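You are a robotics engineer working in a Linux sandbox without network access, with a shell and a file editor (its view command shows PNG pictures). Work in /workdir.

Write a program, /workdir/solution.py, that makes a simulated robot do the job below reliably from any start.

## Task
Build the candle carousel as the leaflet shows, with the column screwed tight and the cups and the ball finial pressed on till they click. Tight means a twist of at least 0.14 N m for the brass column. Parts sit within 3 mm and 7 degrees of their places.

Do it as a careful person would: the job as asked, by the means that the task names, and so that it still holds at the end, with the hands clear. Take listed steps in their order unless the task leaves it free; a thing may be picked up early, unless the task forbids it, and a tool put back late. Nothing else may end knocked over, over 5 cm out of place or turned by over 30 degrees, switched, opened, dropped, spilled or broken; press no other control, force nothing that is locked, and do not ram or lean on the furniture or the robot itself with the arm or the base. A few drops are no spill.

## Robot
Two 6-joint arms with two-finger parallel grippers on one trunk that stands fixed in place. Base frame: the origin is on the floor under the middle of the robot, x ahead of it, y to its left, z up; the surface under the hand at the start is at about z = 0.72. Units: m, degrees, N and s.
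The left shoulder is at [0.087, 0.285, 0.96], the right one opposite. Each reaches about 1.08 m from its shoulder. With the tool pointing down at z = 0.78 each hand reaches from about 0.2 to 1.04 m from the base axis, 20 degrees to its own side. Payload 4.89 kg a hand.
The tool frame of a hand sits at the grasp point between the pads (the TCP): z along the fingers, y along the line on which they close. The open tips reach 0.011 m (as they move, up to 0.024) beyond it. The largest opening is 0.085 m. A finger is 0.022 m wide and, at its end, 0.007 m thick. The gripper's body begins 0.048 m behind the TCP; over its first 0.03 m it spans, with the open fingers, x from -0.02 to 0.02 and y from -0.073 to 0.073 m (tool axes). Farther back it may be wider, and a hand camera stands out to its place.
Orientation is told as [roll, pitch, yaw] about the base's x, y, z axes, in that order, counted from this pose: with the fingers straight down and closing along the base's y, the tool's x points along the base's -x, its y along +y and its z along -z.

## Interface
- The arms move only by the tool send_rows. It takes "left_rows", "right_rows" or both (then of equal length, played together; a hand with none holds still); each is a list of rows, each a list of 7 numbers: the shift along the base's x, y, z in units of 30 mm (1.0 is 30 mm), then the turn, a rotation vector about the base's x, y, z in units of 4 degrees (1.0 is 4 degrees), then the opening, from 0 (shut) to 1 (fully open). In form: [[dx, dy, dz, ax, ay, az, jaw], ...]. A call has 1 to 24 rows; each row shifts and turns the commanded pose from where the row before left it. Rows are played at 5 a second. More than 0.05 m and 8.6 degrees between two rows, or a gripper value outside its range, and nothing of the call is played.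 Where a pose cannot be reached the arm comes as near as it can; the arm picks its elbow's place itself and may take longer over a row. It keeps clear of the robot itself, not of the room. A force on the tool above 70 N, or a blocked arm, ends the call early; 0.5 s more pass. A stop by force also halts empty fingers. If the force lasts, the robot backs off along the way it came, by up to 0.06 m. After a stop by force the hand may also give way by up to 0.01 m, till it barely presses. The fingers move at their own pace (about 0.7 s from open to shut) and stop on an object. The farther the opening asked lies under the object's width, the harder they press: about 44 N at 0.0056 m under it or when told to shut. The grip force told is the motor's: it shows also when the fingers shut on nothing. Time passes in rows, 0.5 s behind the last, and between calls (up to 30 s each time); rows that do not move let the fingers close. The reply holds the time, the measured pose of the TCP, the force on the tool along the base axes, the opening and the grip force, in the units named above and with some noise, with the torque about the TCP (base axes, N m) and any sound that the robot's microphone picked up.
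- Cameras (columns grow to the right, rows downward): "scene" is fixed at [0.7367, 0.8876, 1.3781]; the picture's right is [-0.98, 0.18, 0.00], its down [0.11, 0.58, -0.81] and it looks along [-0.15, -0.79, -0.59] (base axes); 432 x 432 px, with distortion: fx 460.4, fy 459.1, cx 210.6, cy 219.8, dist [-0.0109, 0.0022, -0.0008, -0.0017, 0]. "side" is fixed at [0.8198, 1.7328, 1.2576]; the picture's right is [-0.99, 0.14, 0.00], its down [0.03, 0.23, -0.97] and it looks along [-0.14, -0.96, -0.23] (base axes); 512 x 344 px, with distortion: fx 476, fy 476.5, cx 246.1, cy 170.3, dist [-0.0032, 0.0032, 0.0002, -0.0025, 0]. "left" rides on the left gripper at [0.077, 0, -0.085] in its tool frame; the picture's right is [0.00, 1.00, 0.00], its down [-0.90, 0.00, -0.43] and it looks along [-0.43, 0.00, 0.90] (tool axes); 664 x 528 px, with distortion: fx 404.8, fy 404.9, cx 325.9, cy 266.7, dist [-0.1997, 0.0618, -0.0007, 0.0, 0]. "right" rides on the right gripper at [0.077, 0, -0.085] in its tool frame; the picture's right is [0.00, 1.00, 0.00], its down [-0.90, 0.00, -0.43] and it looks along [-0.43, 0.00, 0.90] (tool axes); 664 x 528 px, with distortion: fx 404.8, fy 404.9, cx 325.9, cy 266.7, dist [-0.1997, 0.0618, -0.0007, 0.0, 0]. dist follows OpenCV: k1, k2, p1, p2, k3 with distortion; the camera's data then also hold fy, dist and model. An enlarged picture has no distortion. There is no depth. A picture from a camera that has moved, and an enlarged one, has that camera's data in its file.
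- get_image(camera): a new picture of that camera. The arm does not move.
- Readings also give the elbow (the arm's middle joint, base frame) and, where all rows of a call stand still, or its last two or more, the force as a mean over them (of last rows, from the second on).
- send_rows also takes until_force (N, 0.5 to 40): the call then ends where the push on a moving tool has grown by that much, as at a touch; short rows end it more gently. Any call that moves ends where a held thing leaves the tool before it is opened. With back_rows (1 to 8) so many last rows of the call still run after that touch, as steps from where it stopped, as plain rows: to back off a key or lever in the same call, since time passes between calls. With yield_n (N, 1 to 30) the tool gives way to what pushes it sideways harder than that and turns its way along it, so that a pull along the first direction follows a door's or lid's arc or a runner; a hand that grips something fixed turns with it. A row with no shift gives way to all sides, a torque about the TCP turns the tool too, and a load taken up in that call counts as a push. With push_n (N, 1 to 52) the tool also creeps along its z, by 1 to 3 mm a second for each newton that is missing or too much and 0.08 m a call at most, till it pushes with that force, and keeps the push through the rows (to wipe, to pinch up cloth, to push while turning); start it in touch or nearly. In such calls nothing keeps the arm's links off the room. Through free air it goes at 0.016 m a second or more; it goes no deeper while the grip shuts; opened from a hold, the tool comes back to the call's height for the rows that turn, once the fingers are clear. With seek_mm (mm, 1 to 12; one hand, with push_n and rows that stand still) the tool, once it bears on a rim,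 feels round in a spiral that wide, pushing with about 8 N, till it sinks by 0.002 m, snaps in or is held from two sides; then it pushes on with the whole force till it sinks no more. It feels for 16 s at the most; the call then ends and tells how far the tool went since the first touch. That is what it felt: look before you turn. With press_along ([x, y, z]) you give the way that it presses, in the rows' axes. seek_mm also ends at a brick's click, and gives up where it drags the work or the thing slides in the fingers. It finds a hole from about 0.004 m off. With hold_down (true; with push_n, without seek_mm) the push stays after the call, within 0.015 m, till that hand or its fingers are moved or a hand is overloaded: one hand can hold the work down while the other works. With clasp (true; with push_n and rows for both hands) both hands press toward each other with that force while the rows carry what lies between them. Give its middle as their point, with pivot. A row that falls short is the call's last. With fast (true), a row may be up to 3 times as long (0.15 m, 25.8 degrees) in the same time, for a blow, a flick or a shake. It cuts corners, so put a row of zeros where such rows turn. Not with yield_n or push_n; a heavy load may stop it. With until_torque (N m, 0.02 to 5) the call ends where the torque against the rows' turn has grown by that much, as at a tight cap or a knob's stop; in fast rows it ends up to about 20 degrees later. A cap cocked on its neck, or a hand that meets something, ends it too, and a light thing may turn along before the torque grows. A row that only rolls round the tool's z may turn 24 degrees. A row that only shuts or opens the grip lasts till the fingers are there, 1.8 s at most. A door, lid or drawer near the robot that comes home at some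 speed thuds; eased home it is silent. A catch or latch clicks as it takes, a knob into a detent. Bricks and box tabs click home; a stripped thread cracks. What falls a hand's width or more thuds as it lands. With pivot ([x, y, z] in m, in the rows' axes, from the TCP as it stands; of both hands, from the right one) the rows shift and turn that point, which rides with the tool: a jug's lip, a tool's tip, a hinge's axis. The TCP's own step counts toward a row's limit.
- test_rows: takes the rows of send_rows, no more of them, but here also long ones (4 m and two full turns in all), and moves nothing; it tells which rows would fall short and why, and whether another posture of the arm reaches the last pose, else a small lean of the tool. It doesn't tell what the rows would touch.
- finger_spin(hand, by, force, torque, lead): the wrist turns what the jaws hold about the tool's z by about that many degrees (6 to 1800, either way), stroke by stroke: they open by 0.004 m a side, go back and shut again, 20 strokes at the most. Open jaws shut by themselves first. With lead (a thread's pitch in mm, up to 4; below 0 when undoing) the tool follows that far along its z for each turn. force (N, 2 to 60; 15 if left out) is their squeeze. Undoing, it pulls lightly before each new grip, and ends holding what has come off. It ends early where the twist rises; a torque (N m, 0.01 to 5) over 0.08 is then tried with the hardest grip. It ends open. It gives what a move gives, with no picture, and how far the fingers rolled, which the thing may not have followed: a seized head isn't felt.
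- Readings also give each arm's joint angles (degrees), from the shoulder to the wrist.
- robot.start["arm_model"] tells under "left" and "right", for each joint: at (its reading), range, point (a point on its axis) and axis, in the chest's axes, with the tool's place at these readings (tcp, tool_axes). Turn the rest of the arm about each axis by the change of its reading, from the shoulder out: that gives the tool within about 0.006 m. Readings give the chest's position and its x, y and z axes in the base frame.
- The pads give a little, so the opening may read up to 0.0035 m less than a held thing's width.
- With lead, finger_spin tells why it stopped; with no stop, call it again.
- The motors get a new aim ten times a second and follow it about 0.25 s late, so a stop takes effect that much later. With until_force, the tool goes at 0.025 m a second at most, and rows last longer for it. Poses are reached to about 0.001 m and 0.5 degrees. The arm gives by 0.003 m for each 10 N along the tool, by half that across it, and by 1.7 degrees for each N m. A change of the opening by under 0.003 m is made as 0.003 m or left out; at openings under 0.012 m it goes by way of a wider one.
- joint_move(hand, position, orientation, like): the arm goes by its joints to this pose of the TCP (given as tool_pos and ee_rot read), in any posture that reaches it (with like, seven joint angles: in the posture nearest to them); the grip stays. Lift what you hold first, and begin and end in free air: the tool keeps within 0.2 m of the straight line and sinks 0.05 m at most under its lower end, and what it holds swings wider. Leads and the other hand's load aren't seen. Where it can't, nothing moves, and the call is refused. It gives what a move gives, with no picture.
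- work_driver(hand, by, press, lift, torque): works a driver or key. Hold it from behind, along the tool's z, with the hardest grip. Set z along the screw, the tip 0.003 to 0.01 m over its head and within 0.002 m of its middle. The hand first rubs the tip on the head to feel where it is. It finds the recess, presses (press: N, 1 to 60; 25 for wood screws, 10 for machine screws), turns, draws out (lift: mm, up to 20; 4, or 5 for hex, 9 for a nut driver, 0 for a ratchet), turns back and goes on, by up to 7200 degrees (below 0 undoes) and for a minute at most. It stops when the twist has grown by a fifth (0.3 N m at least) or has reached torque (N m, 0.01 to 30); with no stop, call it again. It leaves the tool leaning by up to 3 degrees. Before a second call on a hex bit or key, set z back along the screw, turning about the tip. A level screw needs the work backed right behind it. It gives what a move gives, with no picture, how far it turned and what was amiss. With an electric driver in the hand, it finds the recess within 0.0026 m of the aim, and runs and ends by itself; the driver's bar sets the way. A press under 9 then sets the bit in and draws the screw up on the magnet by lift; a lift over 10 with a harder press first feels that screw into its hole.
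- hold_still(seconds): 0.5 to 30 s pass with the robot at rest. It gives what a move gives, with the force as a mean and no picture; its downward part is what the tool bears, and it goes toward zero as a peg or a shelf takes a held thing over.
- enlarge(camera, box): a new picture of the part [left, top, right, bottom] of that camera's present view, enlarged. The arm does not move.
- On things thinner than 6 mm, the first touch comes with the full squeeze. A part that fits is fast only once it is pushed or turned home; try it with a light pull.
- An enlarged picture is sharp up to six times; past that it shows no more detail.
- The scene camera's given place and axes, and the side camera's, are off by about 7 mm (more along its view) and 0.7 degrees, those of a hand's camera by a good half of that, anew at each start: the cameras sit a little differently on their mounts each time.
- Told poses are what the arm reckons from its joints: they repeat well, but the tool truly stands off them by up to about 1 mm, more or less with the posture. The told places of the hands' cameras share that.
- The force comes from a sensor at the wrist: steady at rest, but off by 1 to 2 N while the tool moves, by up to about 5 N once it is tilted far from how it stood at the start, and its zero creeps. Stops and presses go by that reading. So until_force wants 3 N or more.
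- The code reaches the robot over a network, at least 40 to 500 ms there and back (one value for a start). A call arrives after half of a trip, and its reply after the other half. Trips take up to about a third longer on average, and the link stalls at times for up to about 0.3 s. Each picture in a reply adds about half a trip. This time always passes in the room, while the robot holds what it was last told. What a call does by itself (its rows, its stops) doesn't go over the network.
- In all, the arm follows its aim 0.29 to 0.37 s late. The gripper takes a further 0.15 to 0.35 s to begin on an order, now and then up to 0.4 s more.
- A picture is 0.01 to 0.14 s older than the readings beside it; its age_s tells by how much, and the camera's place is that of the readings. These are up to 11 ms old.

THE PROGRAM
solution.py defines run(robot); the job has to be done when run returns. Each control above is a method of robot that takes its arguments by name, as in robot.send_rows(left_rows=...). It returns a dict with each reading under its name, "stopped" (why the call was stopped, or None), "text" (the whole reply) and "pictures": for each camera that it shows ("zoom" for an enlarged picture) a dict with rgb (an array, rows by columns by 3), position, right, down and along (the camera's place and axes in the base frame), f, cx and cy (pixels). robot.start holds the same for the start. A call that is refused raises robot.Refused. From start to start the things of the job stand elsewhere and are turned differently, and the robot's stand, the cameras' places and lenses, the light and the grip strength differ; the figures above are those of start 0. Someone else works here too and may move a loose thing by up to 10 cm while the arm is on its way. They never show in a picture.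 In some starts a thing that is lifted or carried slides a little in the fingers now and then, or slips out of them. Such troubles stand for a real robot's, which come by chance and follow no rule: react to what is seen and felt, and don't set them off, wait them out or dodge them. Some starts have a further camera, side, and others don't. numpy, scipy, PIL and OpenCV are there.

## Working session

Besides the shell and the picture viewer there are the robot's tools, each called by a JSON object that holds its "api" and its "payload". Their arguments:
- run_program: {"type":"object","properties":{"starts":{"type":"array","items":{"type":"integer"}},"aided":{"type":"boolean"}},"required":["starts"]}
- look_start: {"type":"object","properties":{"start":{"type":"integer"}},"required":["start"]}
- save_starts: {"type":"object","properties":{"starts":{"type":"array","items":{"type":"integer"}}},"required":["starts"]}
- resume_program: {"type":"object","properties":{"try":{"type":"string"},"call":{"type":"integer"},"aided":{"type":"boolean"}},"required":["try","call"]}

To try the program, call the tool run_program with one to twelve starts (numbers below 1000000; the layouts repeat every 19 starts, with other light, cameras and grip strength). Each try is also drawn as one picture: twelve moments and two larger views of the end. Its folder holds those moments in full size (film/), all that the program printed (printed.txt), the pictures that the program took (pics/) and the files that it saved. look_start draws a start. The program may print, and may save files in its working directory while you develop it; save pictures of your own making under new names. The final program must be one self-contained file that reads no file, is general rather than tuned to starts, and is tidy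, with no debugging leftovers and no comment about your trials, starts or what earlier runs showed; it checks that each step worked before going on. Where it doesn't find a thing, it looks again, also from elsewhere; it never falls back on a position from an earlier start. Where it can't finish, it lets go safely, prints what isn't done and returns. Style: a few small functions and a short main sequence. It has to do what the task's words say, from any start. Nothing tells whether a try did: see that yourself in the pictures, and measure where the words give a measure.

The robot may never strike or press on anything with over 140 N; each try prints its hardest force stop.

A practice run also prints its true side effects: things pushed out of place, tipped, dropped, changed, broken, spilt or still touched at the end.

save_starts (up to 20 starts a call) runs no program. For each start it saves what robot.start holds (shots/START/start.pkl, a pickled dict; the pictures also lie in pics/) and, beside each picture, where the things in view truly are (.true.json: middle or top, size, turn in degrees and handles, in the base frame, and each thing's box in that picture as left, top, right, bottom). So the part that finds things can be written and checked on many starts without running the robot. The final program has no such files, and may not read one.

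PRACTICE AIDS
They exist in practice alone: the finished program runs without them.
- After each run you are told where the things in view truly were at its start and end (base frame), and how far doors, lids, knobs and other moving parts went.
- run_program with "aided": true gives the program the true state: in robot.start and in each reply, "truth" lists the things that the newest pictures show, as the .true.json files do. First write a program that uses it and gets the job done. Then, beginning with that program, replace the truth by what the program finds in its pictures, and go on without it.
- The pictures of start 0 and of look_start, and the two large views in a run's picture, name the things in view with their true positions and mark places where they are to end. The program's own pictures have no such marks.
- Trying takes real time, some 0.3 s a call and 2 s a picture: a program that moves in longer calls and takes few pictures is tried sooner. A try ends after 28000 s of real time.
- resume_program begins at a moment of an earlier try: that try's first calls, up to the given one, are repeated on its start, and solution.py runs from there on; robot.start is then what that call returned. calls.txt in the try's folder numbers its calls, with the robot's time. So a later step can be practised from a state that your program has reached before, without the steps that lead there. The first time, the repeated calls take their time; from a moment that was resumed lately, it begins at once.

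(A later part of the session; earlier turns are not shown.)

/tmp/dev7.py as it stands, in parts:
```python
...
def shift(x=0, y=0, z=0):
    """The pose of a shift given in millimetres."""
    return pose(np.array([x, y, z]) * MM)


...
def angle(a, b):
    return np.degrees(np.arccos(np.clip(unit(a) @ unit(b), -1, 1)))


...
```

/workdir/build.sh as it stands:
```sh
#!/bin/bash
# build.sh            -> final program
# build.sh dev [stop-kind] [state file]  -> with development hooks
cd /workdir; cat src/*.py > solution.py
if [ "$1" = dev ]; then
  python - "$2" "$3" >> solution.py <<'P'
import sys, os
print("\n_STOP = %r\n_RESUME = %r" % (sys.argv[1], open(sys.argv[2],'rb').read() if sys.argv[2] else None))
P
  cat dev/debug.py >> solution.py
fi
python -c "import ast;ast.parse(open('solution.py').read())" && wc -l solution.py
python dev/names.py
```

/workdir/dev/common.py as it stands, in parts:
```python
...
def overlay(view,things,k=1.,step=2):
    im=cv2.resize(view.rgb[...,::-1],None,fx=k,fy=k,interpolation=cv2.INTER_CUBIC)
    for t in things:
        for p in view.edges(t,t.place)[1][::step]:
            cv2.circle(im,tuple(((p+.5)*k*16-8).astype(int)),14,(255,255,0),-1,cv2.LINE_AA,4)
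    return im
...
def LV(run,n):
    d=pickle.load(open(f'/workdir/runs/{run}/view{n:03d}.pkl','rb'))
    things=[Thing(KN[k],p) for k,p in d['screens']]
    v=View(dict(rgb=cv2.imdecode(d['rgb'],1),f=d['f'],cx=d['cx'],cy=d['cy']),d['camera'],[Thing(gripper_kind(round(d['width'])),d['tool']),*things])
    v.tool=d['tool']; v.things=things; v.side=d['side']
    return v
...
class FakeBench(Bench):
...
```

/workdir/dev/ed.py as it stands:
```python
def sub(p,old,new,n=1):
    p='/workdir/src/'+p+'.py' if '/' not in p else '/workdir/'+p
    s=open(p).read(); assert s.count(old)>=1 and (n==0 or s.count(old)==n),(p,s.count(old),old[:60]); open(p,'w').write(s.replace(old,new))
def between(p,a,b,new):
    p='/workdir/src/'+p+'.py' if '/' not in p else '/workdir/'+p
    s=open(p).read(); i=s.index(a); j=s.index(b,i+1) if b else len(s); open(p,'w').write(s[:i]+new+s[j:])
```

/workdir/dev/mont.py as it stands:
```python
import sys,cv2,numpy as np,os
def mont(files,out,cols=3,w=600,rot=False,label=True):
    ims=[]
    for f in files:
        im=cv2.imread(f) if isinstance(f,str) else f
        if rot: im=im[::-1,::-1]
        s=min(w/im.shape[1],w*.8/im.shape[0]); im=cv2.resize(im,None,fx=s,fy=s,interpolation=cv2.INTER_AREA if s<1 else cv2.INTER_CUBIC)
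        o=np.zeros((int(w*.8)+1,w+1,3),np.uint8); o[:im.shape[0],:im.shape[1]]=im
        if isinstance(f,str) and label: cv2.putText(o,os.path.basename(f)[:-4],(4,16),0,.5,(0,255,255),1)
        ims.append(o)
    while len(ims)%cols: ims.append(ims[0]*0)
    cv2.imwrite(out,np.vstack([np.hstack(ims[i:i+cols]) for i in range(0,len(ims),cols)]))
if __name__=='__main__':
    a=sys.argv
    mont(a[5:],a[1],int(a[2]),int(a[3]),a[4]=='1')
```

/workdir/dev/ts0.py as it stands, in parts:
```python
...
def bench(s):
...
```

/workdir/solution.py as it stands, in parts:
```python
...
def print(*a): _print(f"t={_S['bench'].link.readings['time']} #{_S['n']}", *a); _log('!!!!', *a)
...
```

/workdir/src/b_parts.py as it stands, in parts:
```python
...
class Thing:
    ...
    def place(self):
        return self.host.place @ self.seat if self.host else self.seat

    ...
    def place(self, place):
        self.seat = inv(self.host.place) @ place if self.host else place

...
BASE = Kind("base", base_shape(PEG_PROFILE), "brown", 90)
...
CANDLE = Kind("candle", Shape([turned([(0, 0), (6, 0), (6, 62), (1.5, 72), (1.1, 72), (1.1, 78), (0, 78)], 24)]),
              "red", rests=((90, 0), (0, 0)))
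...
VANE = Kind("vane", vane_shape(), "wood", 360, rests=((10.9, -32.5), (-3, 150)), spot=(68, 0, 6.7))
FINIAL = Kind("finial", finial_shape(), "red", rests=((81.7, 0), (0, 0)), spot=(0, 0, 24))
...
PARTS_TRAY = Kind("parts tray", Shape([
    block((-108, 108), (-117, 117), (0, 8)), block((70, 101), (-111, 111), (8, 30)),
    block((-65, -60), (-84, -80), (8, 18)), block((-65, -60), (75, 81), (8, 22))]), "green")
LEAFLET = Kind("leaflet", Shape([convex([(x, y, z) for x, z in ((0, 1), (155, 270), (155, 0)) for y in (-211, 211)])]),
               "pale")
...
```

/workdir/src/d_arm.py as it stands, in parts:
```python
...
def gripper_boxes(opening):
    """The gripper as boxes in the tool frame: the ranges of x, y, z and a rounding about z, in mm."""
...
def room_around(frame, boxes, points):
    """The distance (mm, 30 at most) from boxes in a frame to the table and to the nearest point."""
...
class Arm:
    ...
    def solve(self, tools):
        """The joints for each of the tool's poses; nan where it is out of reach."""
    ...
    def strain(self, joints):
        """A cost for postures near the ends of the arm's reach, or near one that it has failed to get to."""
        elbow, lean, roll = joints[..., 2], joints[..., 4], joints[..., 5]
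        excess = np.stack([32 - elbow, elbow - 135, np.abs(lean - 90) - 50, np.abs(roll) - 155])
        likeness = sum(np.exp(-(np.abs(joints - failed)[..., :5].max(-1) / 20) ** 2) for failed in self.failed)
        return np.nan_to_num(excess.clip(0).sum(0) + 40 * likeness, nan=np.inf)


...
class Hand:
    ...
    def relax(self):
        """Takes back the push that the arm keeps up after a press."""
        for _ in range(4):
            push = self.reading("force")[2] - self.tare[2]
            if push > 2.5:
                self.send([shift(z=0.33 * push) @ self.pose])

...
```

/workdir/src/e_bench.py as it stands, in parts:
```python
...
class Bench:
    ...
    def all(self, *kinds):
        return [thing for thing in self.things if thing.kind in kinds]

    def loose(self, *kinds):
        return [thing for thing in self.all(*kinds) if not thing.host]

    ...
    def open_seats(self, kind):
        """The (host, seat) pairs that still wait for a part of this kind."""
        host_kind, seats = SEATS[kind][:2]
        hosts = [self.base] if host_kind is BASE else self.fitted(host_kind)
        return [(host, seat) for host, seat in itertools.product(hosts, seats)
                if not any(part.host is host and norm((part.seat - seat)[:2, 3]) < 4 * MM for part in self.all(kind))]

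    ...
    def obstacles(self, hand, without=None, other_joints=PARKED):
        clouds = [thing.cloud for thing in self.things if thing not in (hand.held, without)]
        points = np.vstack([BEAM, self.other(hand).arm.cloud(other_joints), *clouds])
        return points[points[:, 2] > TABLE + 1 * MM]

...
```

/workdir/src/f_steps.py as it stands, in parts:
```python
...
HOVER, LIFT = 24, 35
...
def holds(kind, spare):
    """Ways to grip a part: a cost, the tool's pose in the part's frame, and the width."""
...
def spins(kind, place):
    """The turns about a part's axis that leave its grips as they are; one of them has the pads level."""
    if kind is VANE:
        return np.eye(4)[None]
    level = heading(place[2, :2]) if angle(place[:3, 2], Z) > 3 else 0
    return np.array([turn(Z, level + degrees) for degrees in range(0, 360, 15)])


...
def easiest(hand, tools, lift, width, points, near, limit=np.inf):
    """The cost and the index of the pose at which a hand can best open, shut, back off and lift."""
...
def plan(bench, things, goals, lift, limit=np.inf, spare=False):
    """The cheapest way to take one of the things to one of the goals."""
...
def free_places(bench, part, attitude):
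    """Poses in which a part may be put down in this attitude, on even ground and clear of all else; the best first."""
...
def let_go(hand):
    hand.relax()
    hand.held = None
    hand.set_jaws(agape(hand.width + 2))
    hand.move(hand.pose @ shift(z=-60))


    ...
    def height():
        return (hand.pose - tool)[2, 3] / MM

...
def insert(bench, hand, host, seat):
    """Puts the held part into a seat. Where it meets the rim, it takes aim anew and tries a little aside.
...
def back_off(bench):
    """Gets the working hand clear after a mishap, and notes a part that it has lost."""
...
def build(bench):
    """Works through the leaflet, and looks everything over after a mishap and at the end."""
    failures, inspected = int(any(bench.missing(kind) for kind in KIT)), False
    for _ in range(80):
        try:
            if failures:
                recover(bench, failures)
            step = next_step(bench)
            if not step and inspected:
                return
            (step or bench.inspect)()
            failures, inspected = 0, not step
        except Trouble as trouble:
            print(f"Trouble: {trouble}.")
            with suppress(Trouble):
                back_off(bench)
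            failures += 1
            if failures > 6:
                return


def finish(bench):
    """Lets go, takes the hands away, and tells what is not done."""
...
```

```bash
cd /workdir && grep "pick\|==\|finial a\|inserted\|snap" runs/044_start113/log.txt | cut -c1-150; echo; f=runs/041_start110/log.txt; n=$(grep -n "rim vane" $f | head -1 | cut -d: -f1); sed -n "$((n-11)),$((n+28))p" $f | grep -v "until_force': 6} .*  $" | cut -c1-150 | sed "s/ t=[0-9.]*//"
```

```text
== finial call 539 t=1053.8 cpu=1
  pick finial cost 104 left at [883.01 223.88 738.97] part tilt 82 doubt 0.3 tool tilt 42 hold tilt 40 lean 0 cpu=3
   v145 finial a=0.74 d=[-0.18  0.34 -0.03] r=[-0.04 -0.01  0.14] at=[882.91 200.47 735.48] 0.0s
   v151 finial a=0.14 d=[1.37 0.04 4.07] r=[ 1.98  6.3  -0.06] at=[666.04 -32.67 900.79] 0.7s
   v152 finial a=0.18 d=[ 1.48 -1.12  0.07] r=[-0.31 -0.13  0.01] at=[668.1  -34.52 896.67] 0.7s
== finial call 566 t=1133.5 cpu=25
  pick finial cost 87 left at [883.17 223.36 738.97] part tilt 82 doubt 0.3 tool tilt 8 hold tilt 90 lean 0 cpu=63
   v155 finial a=0.66 d=[ 0.1   0.24 -0.09] r=[-0.11  0.    0.26] at=[883.35 199.85 735.45] 0.0s
   v158 finial a=0.65 d=[0.9  0.41 0.17] r=[ 0.05  0.02 -0.27] at=[829.68 105.53 769.91] 0.0s
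== finial call 583 t=1188.9 cpu=63
  pick finial cost 106 left at [831.41 128.03 738.99] part tilt 82 doubt 1 tool tilt 42 hold tilt 40 lean 0 cpu=65
   v159 finial a=0.73 d=[ 0.21 -0.16 -0.45] r=[-0.26 -0.05 -0.27] at=[831.26 104.12 735.15] 0.0s
   v162 finial a=0.67 d=[-0.29  0.18 -0.56] r=[-0.24 -0.44  0.47] at=[666.87 -32.93 932.26] 0.0s
  inserted, left [ 0.05 -0.21  1.72] calls 3
   v164 finial a=0.64 d=[0.07 0.06 0.29] r=[ 0.11  0.15 -0.  ] at=[666.3  -33.02 896.89] 0.0s
== fast finial call 603 t=1222.8 cpu=66
   v165 finial a=0.66 d=[0.34 0.12 0.  ] r=[-0.  0.  0.] at=[666.61 -33.   896.61] 0.0s
    #608 t=1231.2 {'push_n': 15} p=[0.6666, -0.0329, 0.9541] F=[-0.2, 1.8, 14.7] Tz=0.0 w=0.0 {'heard': 'snap'} 
== end call 611 t=1234.6 cpu=67
== end call 615 t=1244.7 cpu=75

== vane call 541 cpu=183
  pick vane cost 102 left at [ 378.81 -355.47  726.32] part tilt 34 doubt 0.3 tool tilt 3 hold tilt 10 lean 30 cpu=184
   v147 vane a=0.46 d=[-2.27 -0.2   0.61] r=[ 2.27 -3.5   0.54] at=[ 427.51 -311.65  737.7 ] 0.8s
   v150 vane a=0.61 d=[-1.36  0.04 -0.06] r=[-0.06 -0.17  0.1 ] at=[567.53 -75.9  929.32] 0.0s
   v151 hub a=0.51 d=[-0.37  0.67  0.  ] r=[-0.   -0.   -0.09] at=[577.51 -79.64 875.01] 1.5s
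    #559 {'until_force': 6} p=[0.5517, -0.0693, 0.9343] F=[0.0, 0.8, 0.9] Tz=0.0 w=0.0015  row 5 (left hand): touch
    #560 {'push_n': 10} p=[0.5518, -0.0696, 0.9342] F=[-1.7, 1.7, 8.5] Tz=0.0 w=0.0015  
  rim, left [ 0.35 -0.24 10.67] calls 7
!!!! rim vane -1.9
   v154 vane a=0.62 d=[1.41 0.13 0.12] r=[-0.01 -0.7   0.13] at=[570.02 -77.23 930.54] 0.0s
   v155 hub a=0.53 d=[-0.1  -0.38  0.01] r=[0.   0.   0.04] at=[577.4  -80.02 875.01] 0.1s
    #574 {'until_force': 6} p=[0.55, -0.0687, 0.9333] F=[-0.3, 0.5, 0.4] Tz=0.0 w=0.0015  row 6 (left hand): touch
    #575 {'push_n': 10} p=[0.5496, -0.0688, 0.933] F=[-2.4, 0.9, 8.6] Tz=-0.02 w=0.0015  
  rim, left [-0.34  0.16  9.2 ] calls 5
!!!! rim vane -3.4
   v158 vane a=0.54 d=[ 1.32 -0.08  0.12] r=[-0.01 -0.85 -0.26] at=[570.12 -76.34 931.89] 0.0s
   v159 hub a=0.51 d=[0.35 0.1  0.  ] r=[-0.  -0.  -0.1] at=[577.76 -79.93 875.02] 1.4s
    #587 {'until_force': 6} p=[0.55, -0.0684, 0.9332] F=[-0.1, 1.0, 1.3] Tz=0.0 w=0.0015  row 4 (left hand): touch
    #588 {'push_n': 10} p=[0.55, -0.0684, 0.933] F=[-4.2, 3.6, 9.4] Tz=0.02 w=0.0015  
  rim, left [ 0.33  0.25 13.38] calls 6
!!!! rim vane 0.8
   v162 vane a=0.62 d=[-0.31  0.12 -0.02] r=[-0.02  0.01  0.15] at=[569.81 -76.5  927.97] 0.0s
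   v163 hub a=0.54 d=[ 0.11 -0.14  0.01] r=[ 0.    0.   -0.11] at=[577.87 -80.07 875.02] 0.1s
    #601 {'until_force': 6} p=[0.549, -0.0682, 0.9207] F=[-0.3, 0.3, 1.1] Tz=0.0 w=0.0015  row 11 (left hand): touch
  inserted, left [ 0.51 -0.34  0.26] calls 3
   v164 vane a=0.55 d=[ 0.09 -0.04  0.  ] r=[-0.26 -0.16 -0.09] at=[569.18 -76.62 893.23] 0.0s
== finial call 604 cpu=190
  pick finial cost 110 left at [818.73 303.86 730.99] part tilt 82 doubt 0.3 tool tilt 42 hold tilt 40 lean 0 cpu=191
   v165 finial a=0.66 d=[ 0.02  0.88 -0.27] r=[0.15 0.16 3.75] at=[837.7  290.45 727.18] 0.0s
   v168 finial a=0.63 d=[ 0.25  0.01 -0.04] r=[-0.   -0.02 -0.01] at=[578.24 -80.82 931.77] 0.1s
```

```bash
cd /workdir && cat > /tmp/e.py <<'E'
from ed import *
f='src/f_steps.py'
sub(f,'''    hand.relax()
    return height()
''','''    left = height()
    hand.relax()
    return left
''')
sub(f,'''    """Works through the leaflet, and looks everything over after a mishap and at the end."""''','''    """Works through the leaflet, and looks everything over after a mishap and at the end.
    What goes wrong again is next tried in another posture."""''')
sub(f,'''            failures, inspected = 0, not step
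        except Trouble as trouble:
            print(f"Trouble: {trouble}.")
            with suppress(Trouble):
                back_off(bench)
            failures += 1
''','''            failures, inspected = 0, not step
            for hand in bench.hands:
                hand.arm.failed.clear()
        except Trouble as trouble:
            print(f"Trouble: {trouble}.")
            if failures:
                bench.active.arm.failed.append(bench.active.joints)
            with suppress(Trouble):
                back_off(bench)
            failures += 1
''')
sub('src/d_arm.py','''or near one that it has failed to get to."""''','''or near one with which it has failed."""''')
E
PYTHONPATH=dev python /tmp/e.py; ./build.sh; cp solution.py bak/v9.py; ./build.sh dev none
```

```text
1783 solution.py
1899 solution.py
```

{"api": "run_program", "payload": {"starts": [130,131,132,133,134,129,137,138,149]}}

```text
start 130: the program ran to its end; ended at 1188 s after 541 calls; force stops 0; side effects: none; picture: runs/045_start130/film.png
truly, at the start (base frame, m): carousel base middle [0.815, -0.011, 0.737], turned -97.0 degrees; chime candle middle [0.899, 0.339, 0.771], turned -90.0 degrees; chime candle middle [0.899, 0.283, 0.771], turned -90.0 degrees; chime candle middle [0.899, 0.227, 0.771], turned -90.0 degrees; chime candle middle [0.899, 0.171, 0.771], turned -90.0 degrees; fan hub middle [0.776, 0.409, 0.729], turned 111.0 degrees; fan vane middle [0.754, -0.173, 0.752], turned 0.0 degrees; fan vane middle [0.754, -0.235, 0.752], turned 0.0 degrees; fan vane middle [0.754, -0.297, 0.752], turned 0.0 degrees; fan vane middle [0.866, -0.173, 0.752], turned 0.0 degrees; fan vane middle [0.866, -0.235, 0.752], turned 0.0 degrees; fan vane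 middle [0.774, -0.395, 0.727], turned 105.0 degrees; brass column middle [0.75, 0.333, 0.812], turned -90.0 degrees; candle cup middle [0.83, 0.339, 0.743], turned -90.0 degrees; candle cup middle [0.83, 0.283, 0.743], turned -90.0 degrees; candle cup middle [0.83, 0.227, 0.743], turned -90.0 degrees
truly, at the end (base frame, m): carousel base middle [0.815, -0.01, 0.737], turned -97.0 degrees; chime candle middle [0.78, 0.034, 0.794], turned -68.0 degrees; chime candle middle [0.85, -0.055, 0.794], turned 143.0 degrees; chime candle middle [0.859, 0.024, 0.794], turned -112.0 degrees; chime candle middle [0.771, -0.046, 0.794], turned -113.0 degrees; fan hub middle [0.815, -0.011, 0.884], turned 52.0 degrees; fan vane middle [0.872, -0.018, 0.895], turned -7.0 degrees; fan vane middle [0.793, 0.042, 0.895], turned 112.0 degrees; fan vane middle [0.758, -0.003, 0.895], turned 172.0 degrees; fan vane middle [0.78, -0.056, 0.895], turned -128.0 degrees; fan vane middle [0.837, -0.064, 0.895], turned -68.0 degrees; fan vane middle [0.85, 0.035, 0.895], turned 52.0 degrees; brass column middle [0.815, -0.01, 0.824], turned -85.0 degrees; candle cup middle [0.85, -0.055, 0.755], turned -128.0 degrees; candle cup middle [0.78, 0.034, 0.755], turned -126.0 degrees; candle cup middle [0.859, 0.024, 0.755], turned -127.0 degrees
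t=990.5 #471 Trouble: the finial is no longer where it was.
t=1187.5 #541 The carousel is built.

start 131: the program ran to its end; ended at 942 s after 532 calls; force stops 0; side effects: none; picture: runs/045_start131/film.png
truly, at the start (base frame, m): carousel base middle [0.679, -0.047, 0.737], turned -136.0 degrees; chime candle middle [0.981, 0.134, 0.771], turned -135.0 degrees; chime candle middle [0.942, 0.095, 0.771], turned -135.0 degrees; chime candle middle [0.902, 0.055, 0.771], turned -135.0 degrees; chime candle middle [0.863, 0.016, 0.771], turned -135.0 degrees; fan hub middle [0.844, 0.319, 0.729], turned 118.0 degrees; fan vane middle [0.519, -0.045, 0.731], turned 29.0 degrees; fan vane middle [0.473, -0.169, 0.752], turned -45.0 degrees; fan vane middle [0.429, -0.213, 0.752], turned -45.0 degrees; fan vane middle [0.596, -0.204, 0.752], turned -45.0 degrees; fan vane middle [0.552, -0.248, 0.752], turned -45.0 degrees; fan vane middle [0.368, -0.258, 0.727], turned 99.0 degrees; brass column middle [0.872, 0.235, 0.812], turned -135.0 degrees; candle cup middle [0.968, 0.212, 0.735], turned 43.0 degrees; candle cup middle [0.893, 0.144, 0.743], turned -135.0 degrees; candle cup middle [0.853, 0.104, 0.743], turned -135.0 degrees
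truly, at the end (base frame, m): carousel base middle [0.68, -0.047, 0.737], turned -135.0 degrees; chime candle middle [0.737, -0.048, 0.794], turned 105.0 degrees; chime candle middle [0.68, 0.009, 0.794], turned -168.0 degrees; chime candle middle [0.623, -0.047, 0.794], turned -106.0 degrees; chime candle middle [0.679, -0.104, 0.794], turned -121.0 degrees; fan hub middle [0.68, -0.048, 0.884], turned 101.0 degrees; fan vane middle [0.668, 0.009, 0.895], turned 101.0 degrees; fan vane middle [0.637, -0.085, 0.895], turned -139.0 degrees; fan vane middle [0.691, -0.104, 0.895], turned -79.0 degrees; fan vane middle [0.734, -0.066, 0.895], turned -19.0 degrees; fan vane middle [0.723, -0.009, 0.895], turned 41.0 degrees; fan vane middle [0.626, -0.029, 0.895], turned 161.0 degrees; brass column middle [0.68, -0.047, 0.824], turned -139.0 degrees; candle cup middle [0.623, -0.047, 0.755], turned 72.0 degrees; candle cup middle [0.679, -0.104, 0.755], turned 165.0 degrees; candle cup middle [0.68, 0.009, 0.755], turned -151.0 degrees
t=832.0 #468 rim vane -0.7
t=882.2 #502 rim finial 0.3
t=942.4 #532 The carousel is built.

start 132: the program ran to its end; ended at 973 s after 538 calls; force stops 0; side effects: none; picture: runs/045_start132/film.png
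truly, at the start (base frame, m): carousel base middle [0.663, -0.034, 0.737], turned -133.0 degrees; chime candle middle [0.981, 0.13, 0.771], turned -133.0 degrees; chime candle middle [0.942, 0.089, 0.771], turned -133.0 degrees; chime candle middle [0.904, 0.048, 0.771], turned -133.0 degrees; chime candle middle [0.865, 0.007, 0.771], turned -133.0 degrees; fan hub middle [1.027, 0.238, 0.729], turned -168.0 degrees; fan vane middle [0.353, -0.227, 0.727], turned 131.0 degrees; fan vane middle [0.473, -0.169, 0.752], turned -45.0 degrees; fan vane middle [0.429, -0.213, 0.752], turned -45.0 degrees; fan vane middle [0.596, -0.204, 0.752], turned -45.0 degrees; fan vane middle [0.552, -0.248, 0.752], turned -45.0 degrees; fan vane middle [0.508, -0.292, 0.752], turned -45.0 degrees; brass column middle [0.868, 0.228, 0.812], turned -133.0 degrees; candle cup middle [0.93, 0.177, 0.743], turned -133.0 degrees; candle cup middle [0.912, 0.12, 0.743], turned 91.0 degrees; candle cup middle [0.854, 0.096, 0.743], turned -133.0 degrees
truly, at the end (base frame, m): carousel base middle [0.662, -0.033, 0.737], turned -132.0 degrees; chime candle middle [0.719, -0.03, 0.794], turned 137.0 degrees; chime candle middle [0.665, -0.09, 0.794], turned -73.0 degrees; chime candle middle [0.659, 0.024, 0.794], turned -178.0 degrees; chime candle middle [0.606, -0.036, 0.794], turned -103.0 degrees; fan hub middle [0.663, -0.033, 0.884], turned -146.0 degrees; fan vane middle [0.611, -0.008, 0.895], turned 154.0 degrees; fan vane middle [0.615, -0.066, 0.895], turned -146.0 degrees; fan vane middle [0.658, 0.024, 0.895], turned 94.0 degrees; fan vane middle [0.714, -0.058, 0.895], turned -26.0 degrees; fan vane middle [0.667, -0.09, 0.895], turned -86.0 degrees; fan vane middle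 [0.71, -0.001, 0.895], turned 34.0 degrees; brass column middle [0.662, -0.033, 0.824], turned -167.0 degrees; candle cup middle [0.719, -0.03, 0.755], turned 169.0 degrees; candle cup middle [0.606, -0.036, 0.755], turned 89.0 degrees; candle cup middle [0.665, -0.09, 0.755], turned 170.0 degrees
t=825.0 #468 rim vane -1.2
t=972.8 #538 The carousel is built.

start 133: the program ran to its end; ended at 910 s after 525 calls; force stops 0; side effects: none; picture: runs/045_start133/film.png
truly, at the start (base frame, m): carousel base middle [0.65, 0.071, 0.737], turned -134.0 degrees; chime candle middle [0.927, 0.238, 0.771], turned -130.0 degrees; chime candle middle [0.891, 0.196, 0.771], turned -130.0 degrees; chime candle middle [0.855, 0.153, 0.771], turned -130.0 degrees; chime candle middle [0.818, 0.11, 0.771], turned -130.0 degrees; fan hub middle [0.689, 0.253, 0.737], turned -55.0 degrees; fan vane middle [0.481, -0.019, 0.752], turned -45.0 degrees; fan vane middle [0.438, -0.063, 0.752], turned -45.0 degrees; fan vane middle [0.394, -0.107, 0.752], turned -45.0 degrees; fan vane middle [0.578, -0.078, 0.731], turned 11.0 degrees; fan vane middle [0.387, -0.206, 0.727], turned 98.0 degrees; fan vane middle [0.473, -0.186, 0.752], turned -45.0 degrees; brass column middle [0.81, 0.33, 0.812], turned -130.0 degrees; candle cup middle [0.918, 0.336, 0.735], turned 137.0 degrees; candle cup middle [0.839, 0.24, 0.743], turned -130.0 degrees; candle cup middle [0.802, 0.198, 0.743], turned -130.0 degrees
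truly, at the end (base frame, m): carousel base middle [0.648, 0.073, 0.737], turned -132.0 degrees; chime candle middle [0.591, 0.07, 0.794], turned -117.0 degrees; chime candle middle [0.651, 0.016, 0.794], turned -117.0 degrees; chime candle middle [0.645, 0.13, 0.794], turned -85.0 degrees; chime candle middle [0.704, 0.076, 0.794], turned -117.0 degrees; fan hub middle [0.648, 0.073, 0.884], turned -72.0 degrees; fan vane middle [0.704, 0.062, 0.895], turned -12.0 degrees; fan vane middle [0.63, 0.128, 0.895], turned 108.0 degrees; fan vane middle [0.666, 0.019, 0.895], turned -72.0 degrees; fan vane middle [0.61, 0.031, 0.895], turned -132.0 degrees; fan vane middle [0.592, 0.085, 0.895], turned 168.0 degrees; fan vane middle [0.686, 0.116, 0.895], turned 48.0 degrees; brass column middle [0.648, 0.073, 0.824], turned -161.0 degrees; candle cup middle [0.592, 0.07, 0.755], turned 127.0 degrees; candle cup middle [0.651, 0.017, 0.755], turned 130.0 degrees; candle cup middle [0.705, 0.076, 0.755], turned -127.0 degrees
t=909.7 #525 The carousel is built.

start 134: the program ran to its end; ended at 990 s after 558 calls; force stops 0; side effects: none; picture: runs/045_start134/film.png
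truly, at the start (base frame, m): carousel base middle [0.71, 0.053, 0.737], turned 139.0 degrees; chime candle middle [1.017, 0.241, 0.771], turned -135.0 degrees; chime candle middle [0.977, 0.201, 0.771], turned -135.0 degrees; chime candle middle [0.938, 0.161, 0.771], turned -135.0 degrees; chime candle middle [0.898, 0.122, 0.771], turned -135.0 degrees; fan hub middle [0.764, 0.226, 0.737], turned 33.0 degrees; fan vane middle [0.552, -0.019, 0.752], turned -45.0 degrees; fan vane middle [0.508, -0.063, 0.752], turned -45.0 degrees; fan vane middle [0.465, -0.107, 0.752], turned -45.0 degrees; fan vane middle [0.631, -0.098, 0.752], turned -45.0 degrees; fan vane middle [0.588, -0.142, 0.752], turned -45.0 degrees; fan vane middle [0.469, -0.21, 0.727], turned 119.0 degrees; brass column middle [0.907, 0.342, 0.812], turned -135.0 degrees; candle cup middle [1.0, 0.296, 0.743], turned -173.0 degrees; candle cup middle [0.928, 0.25, 0.743], turned -135.0 degrees; candle cup middle [0.871, 0.267, 0.743], turned -40.0 degrees
truly, at the end (base frame, m): carousel base middle [0.709, 0.054, 0.737], turned 140.0 degrees; chime candle middle [0.766, 0.06, 0.794], turned 110.0 degrees; chime candle middle [0.704, 0.111, 0.794], turned 153.0 degrees; chime candle middle [0.653, 0.049, 0.794], turned -115.0 degrees; chime candle middle [0.715, -0.002, 0.794], turned -130.0 degrees; fan hub middle [0.71, 0.054, 0.884], turned 6.0 degrees; fan vane middle [0.733, 0.107, 0.895], turned 66.0 degrees; fan vane middle [0.653, 0.048, 0.895], turned -174.0 degrees; fan vane middle [0.767, 0.06, 0.895], turned 6.0 degrees; fan vane middle [0.744, 0.008, 0.895], turned -54.0 degrees; fan vane middle [0.686, 0.002, 0.895], turned -114.0 degrees; fan vane middle [0.676, 0.101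, 0.895], turned 126.0 degrees; brass column middle [0.709, 0.054, 0.824], turned -168.0 degrees; candle cup middle [0.766, 0.06, 0.755], turned 93.0 degrees; candle cup middle [0.715, -0.002, 0.755], turned 172.0 degrees; candle cup middle [0.704, 0.111, 0.755], turned -50.0 degrees
t=408.2 #214 Trouble: the left arm was stopped on its way: stopped in row 4 (left hand): the held thing left the tool; the commanded pose is now the measured one.
t=989.9 #558 The carousel is built.

start 129: the program ran to its end; ended at 994 s after 572 calls; force stops 0; side effects: none; picture: runs/045_start129/film.png
truly, at the start (base frame, m): carousel base middle [0.573, -0.078, 0.737], turned -135.0 degrees; chime candle middle [0.875, 0.099, 0.771], turned -135.0 degrees; chime candle middle [0.836, 0.06, 0.771], turned -135.0 degrees; chime candle middle [0.796, 0.02, 0.771], turned -135.0 degrees; chime candle middle [0.757, -0.02, 0.771], turned -135.0 degrees; fan hub middle [0.694, 0.164, 0.737], turned -136.0 degrees; fan vane middle [0.411, -0.16, 0.752], turned -45.0 degrees; fan vane middle [0.367, -0.204, 0.752], turned -45.0 degrees; fan vane middle [0.323, -0.248, 0.752], turned -45.0 degrees; fan vane middle [0.509, -0.22, 0.731], turned 15.0 degrees; fan vane middle [0.394, -0.34, 0.731], turned -142.0 degrees; fan vane middle [0.277, -0.348, 0.727], turned 41.0 degrees; brass column middle [0.766, 0.2, 0.812], turned -135.0 degrees; candle cup middle [0.824, 0.186, 0.743], turned -155.0 degrees; candle cup middle [0.787, 0.108, 0.743], turned -135.0 degrees; candle cup middle [0.747, 0.069, 0.743], turned -135.0 degrees
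truly, at the end (base frame, m): carousel base middle [0.572, -0.076, 0.737], turned -133.0 degrees; chime candle middle [0.515, -0.078, 0.794], turned -151.0 degrees; chime candle middle [0.574, -0.132, 0.794], turned -164.0 degrees; chime candle middle [0.628, -0.074, 0.794], turned -162.0 degrees; chime candle middle [0.57, -0.019, 0.794], turned -106.0 degrees; fan hub middle [0.572, -0.075, 0.884], turned -160.0 degrees; fan vane middle [0.615, -0.113, 0.895], turned -40.0 degrees; fan vane middle [0.518, -0.095, 0.895], turned -160.0 degrees; fan vane middle [0.582, -0.019, 0.895], turned 80.0 degrees; fan vane middle [0.626, -0.056, 0.895], turned 20.0 degrees; fan vane middle [0.528, -0.038, 0.895], turned 140.0 degrees; fan vane middle [0.561, -0.132, 0.895], turned -100.0 degrees; brass column middle [0.572, -0.076, 0.824], turned -172.0 degrees; candle cup middle [0.574, -0.132, 0.755], turned 116.0 degrees; candle cup middle [0.629, -0.074, 0.755], turned -176.0 degrees; candle cup middle [0.57, -0.019, 0.755], turned -151.0 degrees
t=768.9 #434 rim vane -0.8
t=867.5 #494 rim vane -0.9
t=882.2 #508 rim vane -0.7
t=896.2 #521 rim vane -0.3
t=993.6 #572 The carousel is built.

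start 137: the program ran to its end; ended at 1459 s after 662 calls; force stops 0; side effects: none; picture: runs/045_start137/film.png
truly, at the start (base frame, m): carousel base middle [0.681, 0.132, 0.737], turned -137.0 degrees; chime candle middle [0.981, 0.276, 0.771], turned -135.0 degrees; chime candle middle [0.942, 0.236, 0.771], turned -135.0 degrees; chime candle middle [0.902, 0.197, 0.771], turned -135.0 degrees; chime candle middle [0.863, 0.157, 0.771], turned -135.0 degrees; fan hub middle [1.01, 0.416, 0.729], turned -57.0 degrees; fan vane middle [0.553, 0.036, 0.731], turned -167.0 degrees; fan vane middle [0.473, -0.028, 0.752], turned -45.0 degrees; fan vane middle [0.429, -0.071, 0.752], turned -45.0 degrees; fan vane middle [0.624, -0.056, 0.731], turned -154.0 degrees; fan vane middle [0.364, -0.111, 0.727], turned 145.0 degrees; fan vane middle [0.454, -0.194, 0.731], turned -136.0 degrees; brass column middle [0.872, 0.377, 0.812], turned -135.0 degrees; candle cup middle [0.933, 0.325, 0.743], turned -135.0 degrees; candle cup middle [0.893, 0.285, 0.743], turned -135.0 degrees; candle cup middle [0.853, 0.245, 0.743], turned -135.0 degrees
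truly, at the end (base frame, m): carousel base middle [0.68, 0.132, 0.737], turned -137.0 degrees; chime candle middle [0.624, 0.134, 0.794], turned -92.0 degrees; chime candle middle [0.678, 0.076, 0.794], turned -107.0 degrees; chime candle middle [0.682, 0.189, 0.794], turned -137.0 degrees; chime candle middle [0.736, 0.131, 0.794], turned -122.0 degrees; fan hub middle [0.68, 0.132, 0.884], turned -16.0 degrees; fan vane middle [0.639, 0.092, 0.895], turned -136.0 degrees; fan vane middle [0.736, 0.117, 0.895], turned -16.0 degrees; fan vane middle [0.666, 0.188, 0.895], turned 104.0 degrees; fan vane middle [0.625, 0.148, 0.895], turned 164.0 degrees; fan vane middle [0.695, 0.077, 0.895], turned -76.0 degrees; fan vane middle [0.721, 0.172, 0.895], turned 44.0 degrees; brass column middle [0.68, 0.132, 0.824], turned -143.0 degrees; candle cup middle [0.624, 0.134, 0.755], turned 177.0 degrees; candle cup middle [0.682, 0.189, 0.755], turned -137.0 degrees; candle cup middle [0.737, 0.131, 0.755], turned -136.0 degrees
t=611.5 #336 Trouble: the hub is no longer where it was.
t=839.5 #449 heard {'heard': 'thud'}
t=839.5 #449 Trouble: the left arm was stopped on its way: stopped in row 9 (left hand): the held thing left the tool; the commanded pose is now the measured one.
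t=984.7 #497 heard {'heard': 'thud'}
t=984.7 #497 Trouble: the left arm was stopped on its way: stopped in row 5 (left hand): the held thing left the tool; the commanded pose is now the measured one.
t=1247.3 #608 Trouble: the left arm was stopped on its way: stopped in row 14 (left hand): the held thing left the tool; the commanded pose is now the measured one.
t=1318.8 #630 Trouble: there is no way to grip the finial.
t=1418.2 #652 Trouble: there is no way to grip the finial.
t=1450.9 #654 Trouble: the left arm has no free way.
t=1452.8 #656 Trouble: the left arm has no free way.
t=1454.7 #658 Trouble: the left arm has no free way.
t=1456.6 #660 Trouble: the left arm has no free way.
t=1458.5 #662 Not done: 1 x finial.

start 138: the program ran to its end; ended at 1063 s after 628 calls; force stops 0; side effects: none; picture: runs/045_start138/film.png
truly, at the start (base frame, m): carousel base middle [0.686, -0.096, 0.737], turned -141.0 degrees; chime candle middle [0.981, 0.064, 0.771], turned -135.0 degrees; chime candle middle [0.942, 0.024, 0.771], turned -135.0 degrees; chime candle middle [0.902, -0.016, 0.771], turned -135.0 degrees; chime candle middle [0.863, -0.055, 0.771], turned -135.0 degrees; fan hub middle [0.717, 0.098, 0.734], turned -51.0 degrees; fan vane middle [0.517, -0.196, 0.752], turned -45.0 degrees; fan vane middle [0.473, -0.24, 0.752], turned -45.0 degrees; fan vane middle [0.429, -0.284, 0.752], turned -45.0 degrees; fan vane middle [0.596, -0.275, 0.752], turned -45.0 degrees; fan vane middle [0.512, -0.37, 0.731], turned 53.0 degrees; fan vane middle [0.371, -0.344, 0.727], turned -59.0 degrees; brass column middle [0.872, 0.165, 0.812], turned -135.0 degrees; candle cup middle [0.949, 0.105, 0.743], turned -111.0 degrees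; candle cup middle [0.893, 0.073, 0.743], turned -135.0 degrees; candle cup middle [0.817, 0.07, 0.743], turned 105.0 degrees
truly, at the end (base frame, m): carousel base middle [0.686, -0.096, 0.737], turned -141.0 degrees; chime candle middle [0.743, -0.103, 0.794], turned 113.0 degrees; chime candle middle [0.68, -0.153, 0.794], turned -82.0 degrees; chime candle middle [0.692, -0.04, 0.794], turned -172.0 degrees; chime candle middle [0.63, -0.09, 0.794], turned -172.0 degrees; fan hub middle [0.686, -0.096, 0.884], turned -98.0 degrees; fan vane middle [0.694, -0.039, 0.895], turned 82.0 degrees; fan vane middle [0.633, -0.118, 0.895], turned -158.0 degrees; fan vane middle [0.739, -0.074, 0.895], turned 22.0 degrees; fan vane middle [0.731, -0.132, 0.895], turned -38.0 degrees; fan vane middle [0.641, -0.061, 0.895], turned 142.0 degrees; fan vane middle [0.678, -0.153, 0.895], turned -98.0 degrees; brass column middle [0.686, -0.096, 0.824], turned -148.0 degrees; candle cup middle [0.68, -0.152, 0.755], turned -71.0 degrees; candle cup middle [0.63, -0.09, 0.755], turned -156.0 degrees; candle cup middle [0.693, -0.04, 0.755], turned 100.0 degrees
t=834.0 #477 rim vane -3.7
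t=850.0 #491 rim vane -0.6
t=866.4 #505 rim vane -4.3
t=881.3 #518 rim vane 3.8
t=896.0 #531 rim vane -0.1
t=913.0 #546 rim vane -2.3
t=929.1 #560 rim vane -0.9
t=1063.0 #628 The carousel is built.

start 149: the program ran to its end; ended at 1083 s after 513 calls; force stops 0; side effects: none; picture: runs/045_start149/film.png
truly, at the start (base frame, m): carousel base middle [0.815, -0.011, 0.737], turned -97.0 degrees; chime candle middle [0.899, 0.339, 0.771], turned -90.0 degrees; chime candle middle [0.899, 0.283, 0.771], turned -90.0 degrees; chime candle middle [0.899, 0.227, 0.771], turned -90.0 degrees; chime candle middle [0.899, 0.171, 0.771], turned -90.0 degrees; fan hub middle [0.776, 0.409, 0.729], turned 111.0 degrees; fan vane middle [0.754, -0.173, 0.752], turned 0.0 degrees; fan vane middle [0.754, -0.235, 0.752], turned 0.0 degrees; fan vane middle [0.754, -0.297, 0.752], turned 0.0 degrees; fan vane middle [0.866, -0.173, 0.752], turned 0.0 degrees; fan vane middle [0.866, -0.235, 0.752], turned 0.0 degrees; fan vane middle [0.774, -0.395, 0.727], turned 105.0 degrees; brass column middle [0.75, 0.333, 0.812], turned -90.0 degrees; candle cup middle [0.83, 0.339, 0.743], turned -90.0 degrees; candle cup middle [0.83, 0.283, 0.743], turned -90.0 degrees; candle cup middle [0.83, 0.227, 0.743], turned -90.0 degrees
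truly, at the end (base frame, m): carousel base middle [0.813, -0.01, 0.737], turned -96.0 degrees; chime candle middle [0.778, 0.034, 0.794], turned -51.0 degrees; chime candle middle [0.849, -0.054, 0.794], turned 144.0 degrees; chime candle middle [0.77, -0.046, 0.794], turned -126.0 degrees; chime candle middle [0.857, 0.025, 0.794], turned -126.0 degrees; fan hub middle [0.813, -0.01, 0.884], turned 54.0 degrees; fan vane middle [0.789, 0.042, 0.895], turned 114.0 degrees; fan vane middle [0.837, -0.063, 0.895], turned -65.0 degrees; fan vane middle [0.756, -0.005, 0.895], turned 174.0 degrees; fan vane middle [0.78, -0.057, 0.895], turned -125.0 degrees; fan vane middle [0.87, -0.016, 0.895], turned -6.0 degrees; fan vane middle [0.847, 0.036, 0.895], turned 54.0 degrees; brass column middle [0.813, -0.01, 0.824], turned -86.0 degrees; candle cup middle [0.857, 0.026, 0.755], turned -139.0 degrees; candle cup middle [0.769, -0.046, 0.755], turned -126.0 degrees; candle cup middle [0.778, 0.034, 0.755], turned -114.0 degrees
t=1082.5 #513 The carousel is built.
```

```bash
cd /workdir && f=runs/045_start137/log.txt; n=$(grep -n "== finial" $f | head -1 | cut -d: -f1); tail -n +$n $f | grep "==\|pick\|!!!!\|search\|examine\|stock\|^       finial\|follow" | cut -c1-170; ls runs/045_start137/view* | tail -1;  ls runs/045_start137/state* | tail -3
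```

```text
== finial call 599 t=1222.2 cpu=224
  pick finial cost 28 left at [931.16 341.64 752.  ] part tilt 0 doubt 1 tool tilt 0 hold tilt 0 lean 0 cpu=227
  follow: joints [  5.5  49.5  58.9 108.5  90.  -68.1] goal [ 13.58  27.64  80.07 107.71  90.   -76.67] miss [-158.64  -77.42  103.8    -0.03    0.2   -16.56] F [ 0.6  0.
!!!! Trouble: the left arm was stopped on its way: stopped in row 14 (left hand): the held thing left the tool; the commanded pose is now the measured one.
   search finial x1 v164+5: 0.54[773 136 731  82   0] 0.34[ 519 -306  731   82    0] 0.25[895  48 731  82   0] 0.18[941 119 731  82   0] 2s
  examine finial [773. 136. 731.] 0.025
   search finial x2 v171+2: 0.60[774 136 731  82   0] 0.16[775 126 744   0   0] 0s
stock: missing {} base [680.46 132.04 720.  ] fitted 16 cpu 256
       finial [773.88 136.07 730.98] tilt 82 0.3
== finial call 630 t=1318.8 cpu=256
!!!! Trouble: there is no way to grip the finial.
   search finial x1 v173+5: 0.45[773 135 731  82   0] 1s
   search finial x1 v173+5: 0.36[774 137 744   0   0] 1s
  examine finial [773. 135. 731.] 0.025
   search finial x2 v180+2: 0.55[774 136 731  82   0] 0s
stock: missing {} base [680.58 132.32 720.  ] fitted 16 cpu 343
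       finial [773.55 135.7  730.96] tilt 82 0.3
== finial call 652 t=1418.2 cpu=343
!!!! Trouble: there is no way to grip the finial.
  follow: joints [ 22.2  69.8   1.2  58.6 106.   39. ] goal [nan nan nan nan nan nan] miss [ 1.47 -2.25  4.78 -0.27  0.24  0.2 ] F [1.  0.8 0.7] []
!!!! Trouble: the left arm has no free way.
  follow: joints [ 22.2  69.6   1.2  58.5 106.   39. ] goal [nan nan nan nan nan nan] miss [  5.97 -19.34  53.81   0.07   0.12   0.  ] F [1.1 1.  0.3] []
!!!! Trouble: the left arm has no free way.
  follow: joints [ 22.3  69.4   1.1  58.4 106.   39. ] goal [nan nan nan nan nan nan] miss [  6.05 -19.47  53.15   0.07   0.12   0.  ] F [1.2 1.1 0.2] []
!!!! Trouble: the left arm has no free way.
  follow: joints [ 22.2  69.1   1.2  58.5 105.7  38.9] goal [nan nan nan nan nan nan] miss [  5.03 -19.4   52.48   0.45   0.22   0.  ] F [0.6 1.4 0. ] []
!!!! Trouble: the left arm has no free way.
  follow: joints [ 22.3  69.    1.1  58.5 105.7  38.9] goal [nan nan nan nan nan nan] miss [  5.6  -18.25  53.86   0.07   0.12   0.1 ] F [0.8 1.3 0.2] []
!!!! Not done: 1 x finial.
runs/045_start137/view181.pkl
runs/045_start137/state0599.pkl
runs/045_start137/state0630.pkl
runs/045_start137/state0652.pkl
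```

```bash
cd /workdir && cat > /tmp/k.py <<'E'
import sys; sys.path.insert(0,'/workdir/dev')
from common import *
run='045_start137'
b=FakeBench(run,652); f=b.loose(FINIAL)[0]
print(f.place, b.base.spot, b.frame)
ims=[cv2.resize(overlay(LV(run,n),[f],1,3),(520,414)) for n in (180,175)]
cv2.imwrite('v/a.png',np.hstack(ims))
E
OMP_NUM_THREADS=1 python /tmp/k.py
```

```text
[[ 0.008 -0.999  0.053  0.772]
 [ 0.144  0.053  0.988  0.112]
 [-0.99  -0.     0.145  0.727]
 [ 0.     0.     0.     1.   ]] [0.681 0.132 0.737] [[ 0.703  0.711  0.     0.69 ]
 [-0.711  0.703  0.     0.104]
 [ 0.     0.     1.     0.72 ]
 [ 0.     0.     0.     1.   ]]
```

View /workdir/v/a.png

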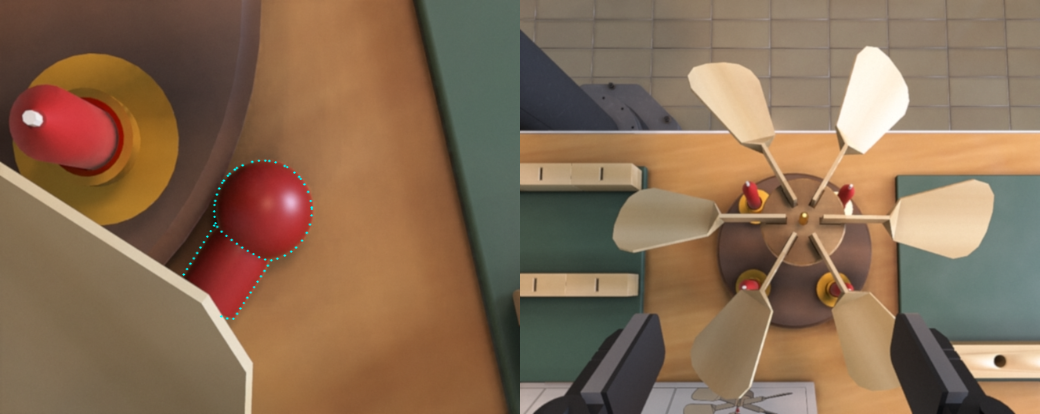

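```bash
cd /workdir && cat > /tmp/k.py <<'E'
import sys,time; sys.path.insert(0,'/workdir/dev')
from common import *
run='045_start137'
b=FakeBench(run,652); f=b.loose(FINIAL)[0]
out=[]
for hand in b.hands:
    pts=b.obstacles(hand,f)
    for c,hold,w in holds(FINIAL,True):
        tools=f.place@spins(FINIAL,f.place)@hold
        cost,k=easiest(hand,tools,LIFT,w,pts,hand.joints)
        if k is not None: out.append((round(c+cost),hand.side,w,round(angle(tools[k][:3,2],-Z))))
print(len(out),sorted(out)[:6])
for rest in FINIAL.rests:
    t=time.time(); pl=free_places(b,f,rest); w=plan(b,[f],pl,LIFT,spare=True); print(len(pl),w.cost,time.time()-t)
goals=[h.place@s for h,s in b.open_seats(FINIAL)]
for p in free_places(b,f,FINIAL.rests[0]):
    f.place=p; print(round(min(plan(b,[f],goals,37,190).cost,999)),end=' ')
E
OMP_NUM_THREADS=1 timeout 550 python /tmp/k.py
```

```text
0 []
21 inf 11.638011693954468
7 inf 6.367498159408569
129 106 105 133 110 125 136 121 133 150 105 109 149 108 112 149 149 166 106 105 106 
```

```bash
cd /workdir && cat > /tmp/k.py <<'E'
import sys,time; sys.path.insert(0,'/workdir/dev')
from common import *
run='045_start137'
b=FakeBench(run,652); f=b.loose(FINIAL)[0]
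rows={}
for c,hold,w in holds(FINIAL,True):
    if w!=35: continue
    for t in f.place@spins(FINIAL,f.place)@hold:
        if t[2,2]>-.3 or t[0,2]>0: continue
        B=gripper_boxes(43); tab=room_around(t,gripper_boxes(35),np.zeros((0,3)))
        if tab<1: continue
        r={k.name:round(float(room_around(shift(z=1000)@t,B,np.vstack([o.cloud for o in b.all(k)])+(0,0,1))),1) for k in (BASE,VANE,CANDLE,LEAFLET,PARTS_TRAY)}
        reach=[int(np.isfinite(h.arm.solve(x)).all()) for h in b.hands for x in (t,t@shift(z=-30),t@shift(z=-60))]
        key=round(angle(t[:3,2],-Z)/5)*5
        if key not in rows or min(r.values())+.01*r['base']>rows[key][0]: rows[key]=(min(r.values())+.01*r['base'],r,reach)
for k in sorted(rows): print(k,*rows[k][1:])
E
OMP_NUM_THREADS=1 timeout 550 python /tmp/k.py
```

```text
10 {'base': 10.6, 'vane': 0.0, 'candle': 8.9, 'leaflet': 30.0, 'parts tray': 14.1} [1, 1, 1, 1, 1, 1]
15 {'base': 2.3, 'vane': 0.0, 'candle': 10.3, 'leaflet': 30.0, 'parts tray': 18.8} [1, 1, 1, 1, 1, 1]
20 {'base': 0.0, 'vane': 0.0, 'candle': 12.9, 'leaflet': 28.4, 'parts tray': 23.9} [1, 1, 1, 0, 0, 0]
25 {'base': 0.0, 'vane': 0.0, 'candle': 18.8, 'leaflet': 26.1, 'parts tray': 23.7} [1, 1, 1, 0, 0, 0]
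30 {'base': 0.0, 'vane': 0.0, 'candle': 24.0, 'leaflet': 25.2, 'parts tray': 23.6} [1, 0, 0, 0, 0, 0]
35 {'base': 0.0, 'vane': 0.0, 'candle': 24.2, 'leaflet': 25.0, 'parts tray': 23.4} [0, 0, 0, 0, 0, 0]
40 {'base': 0.5, 'vane': 0.0, 'candle': 26.7, 'leaflet': 25.4, 'parts tray': 20.5} [0, 0, 0, 0, 0, 0]
45 {'base': 1.6, 'vane': 1.2, 'candle': 24.2, 'leaflet': 25.4, 'parts tray': 19.0} [0, 0, 0, 0, 0, 0]
50 {'base': 3.1, 'vane': 11.3, 'candle': 24.4, 'leaflet': 25.6, 'parts tray': 13.1} [0, 0, 0, 0, 0, 0]
55 {'base': 4.4, 'vane': 20.4, 'candle': 24.9, 'leaflet': 26.0, 'parts tray': 8.9} [0, 0, 0, 0, 0, 0]
60 {'base': 5.6, 'vane': 30.0, 'candle': 25.6, 'leaflet': 26.6, 'parts tray': 4.5} [0, 0, 0, 0, 0, 0]
65 {'base': 6.7, 'vane': 30.0, 'candle': 26.5, 'leaflet': 27.5, 'parts tray': 0.1} [0, 0, 0, 0, 0, 0]
```

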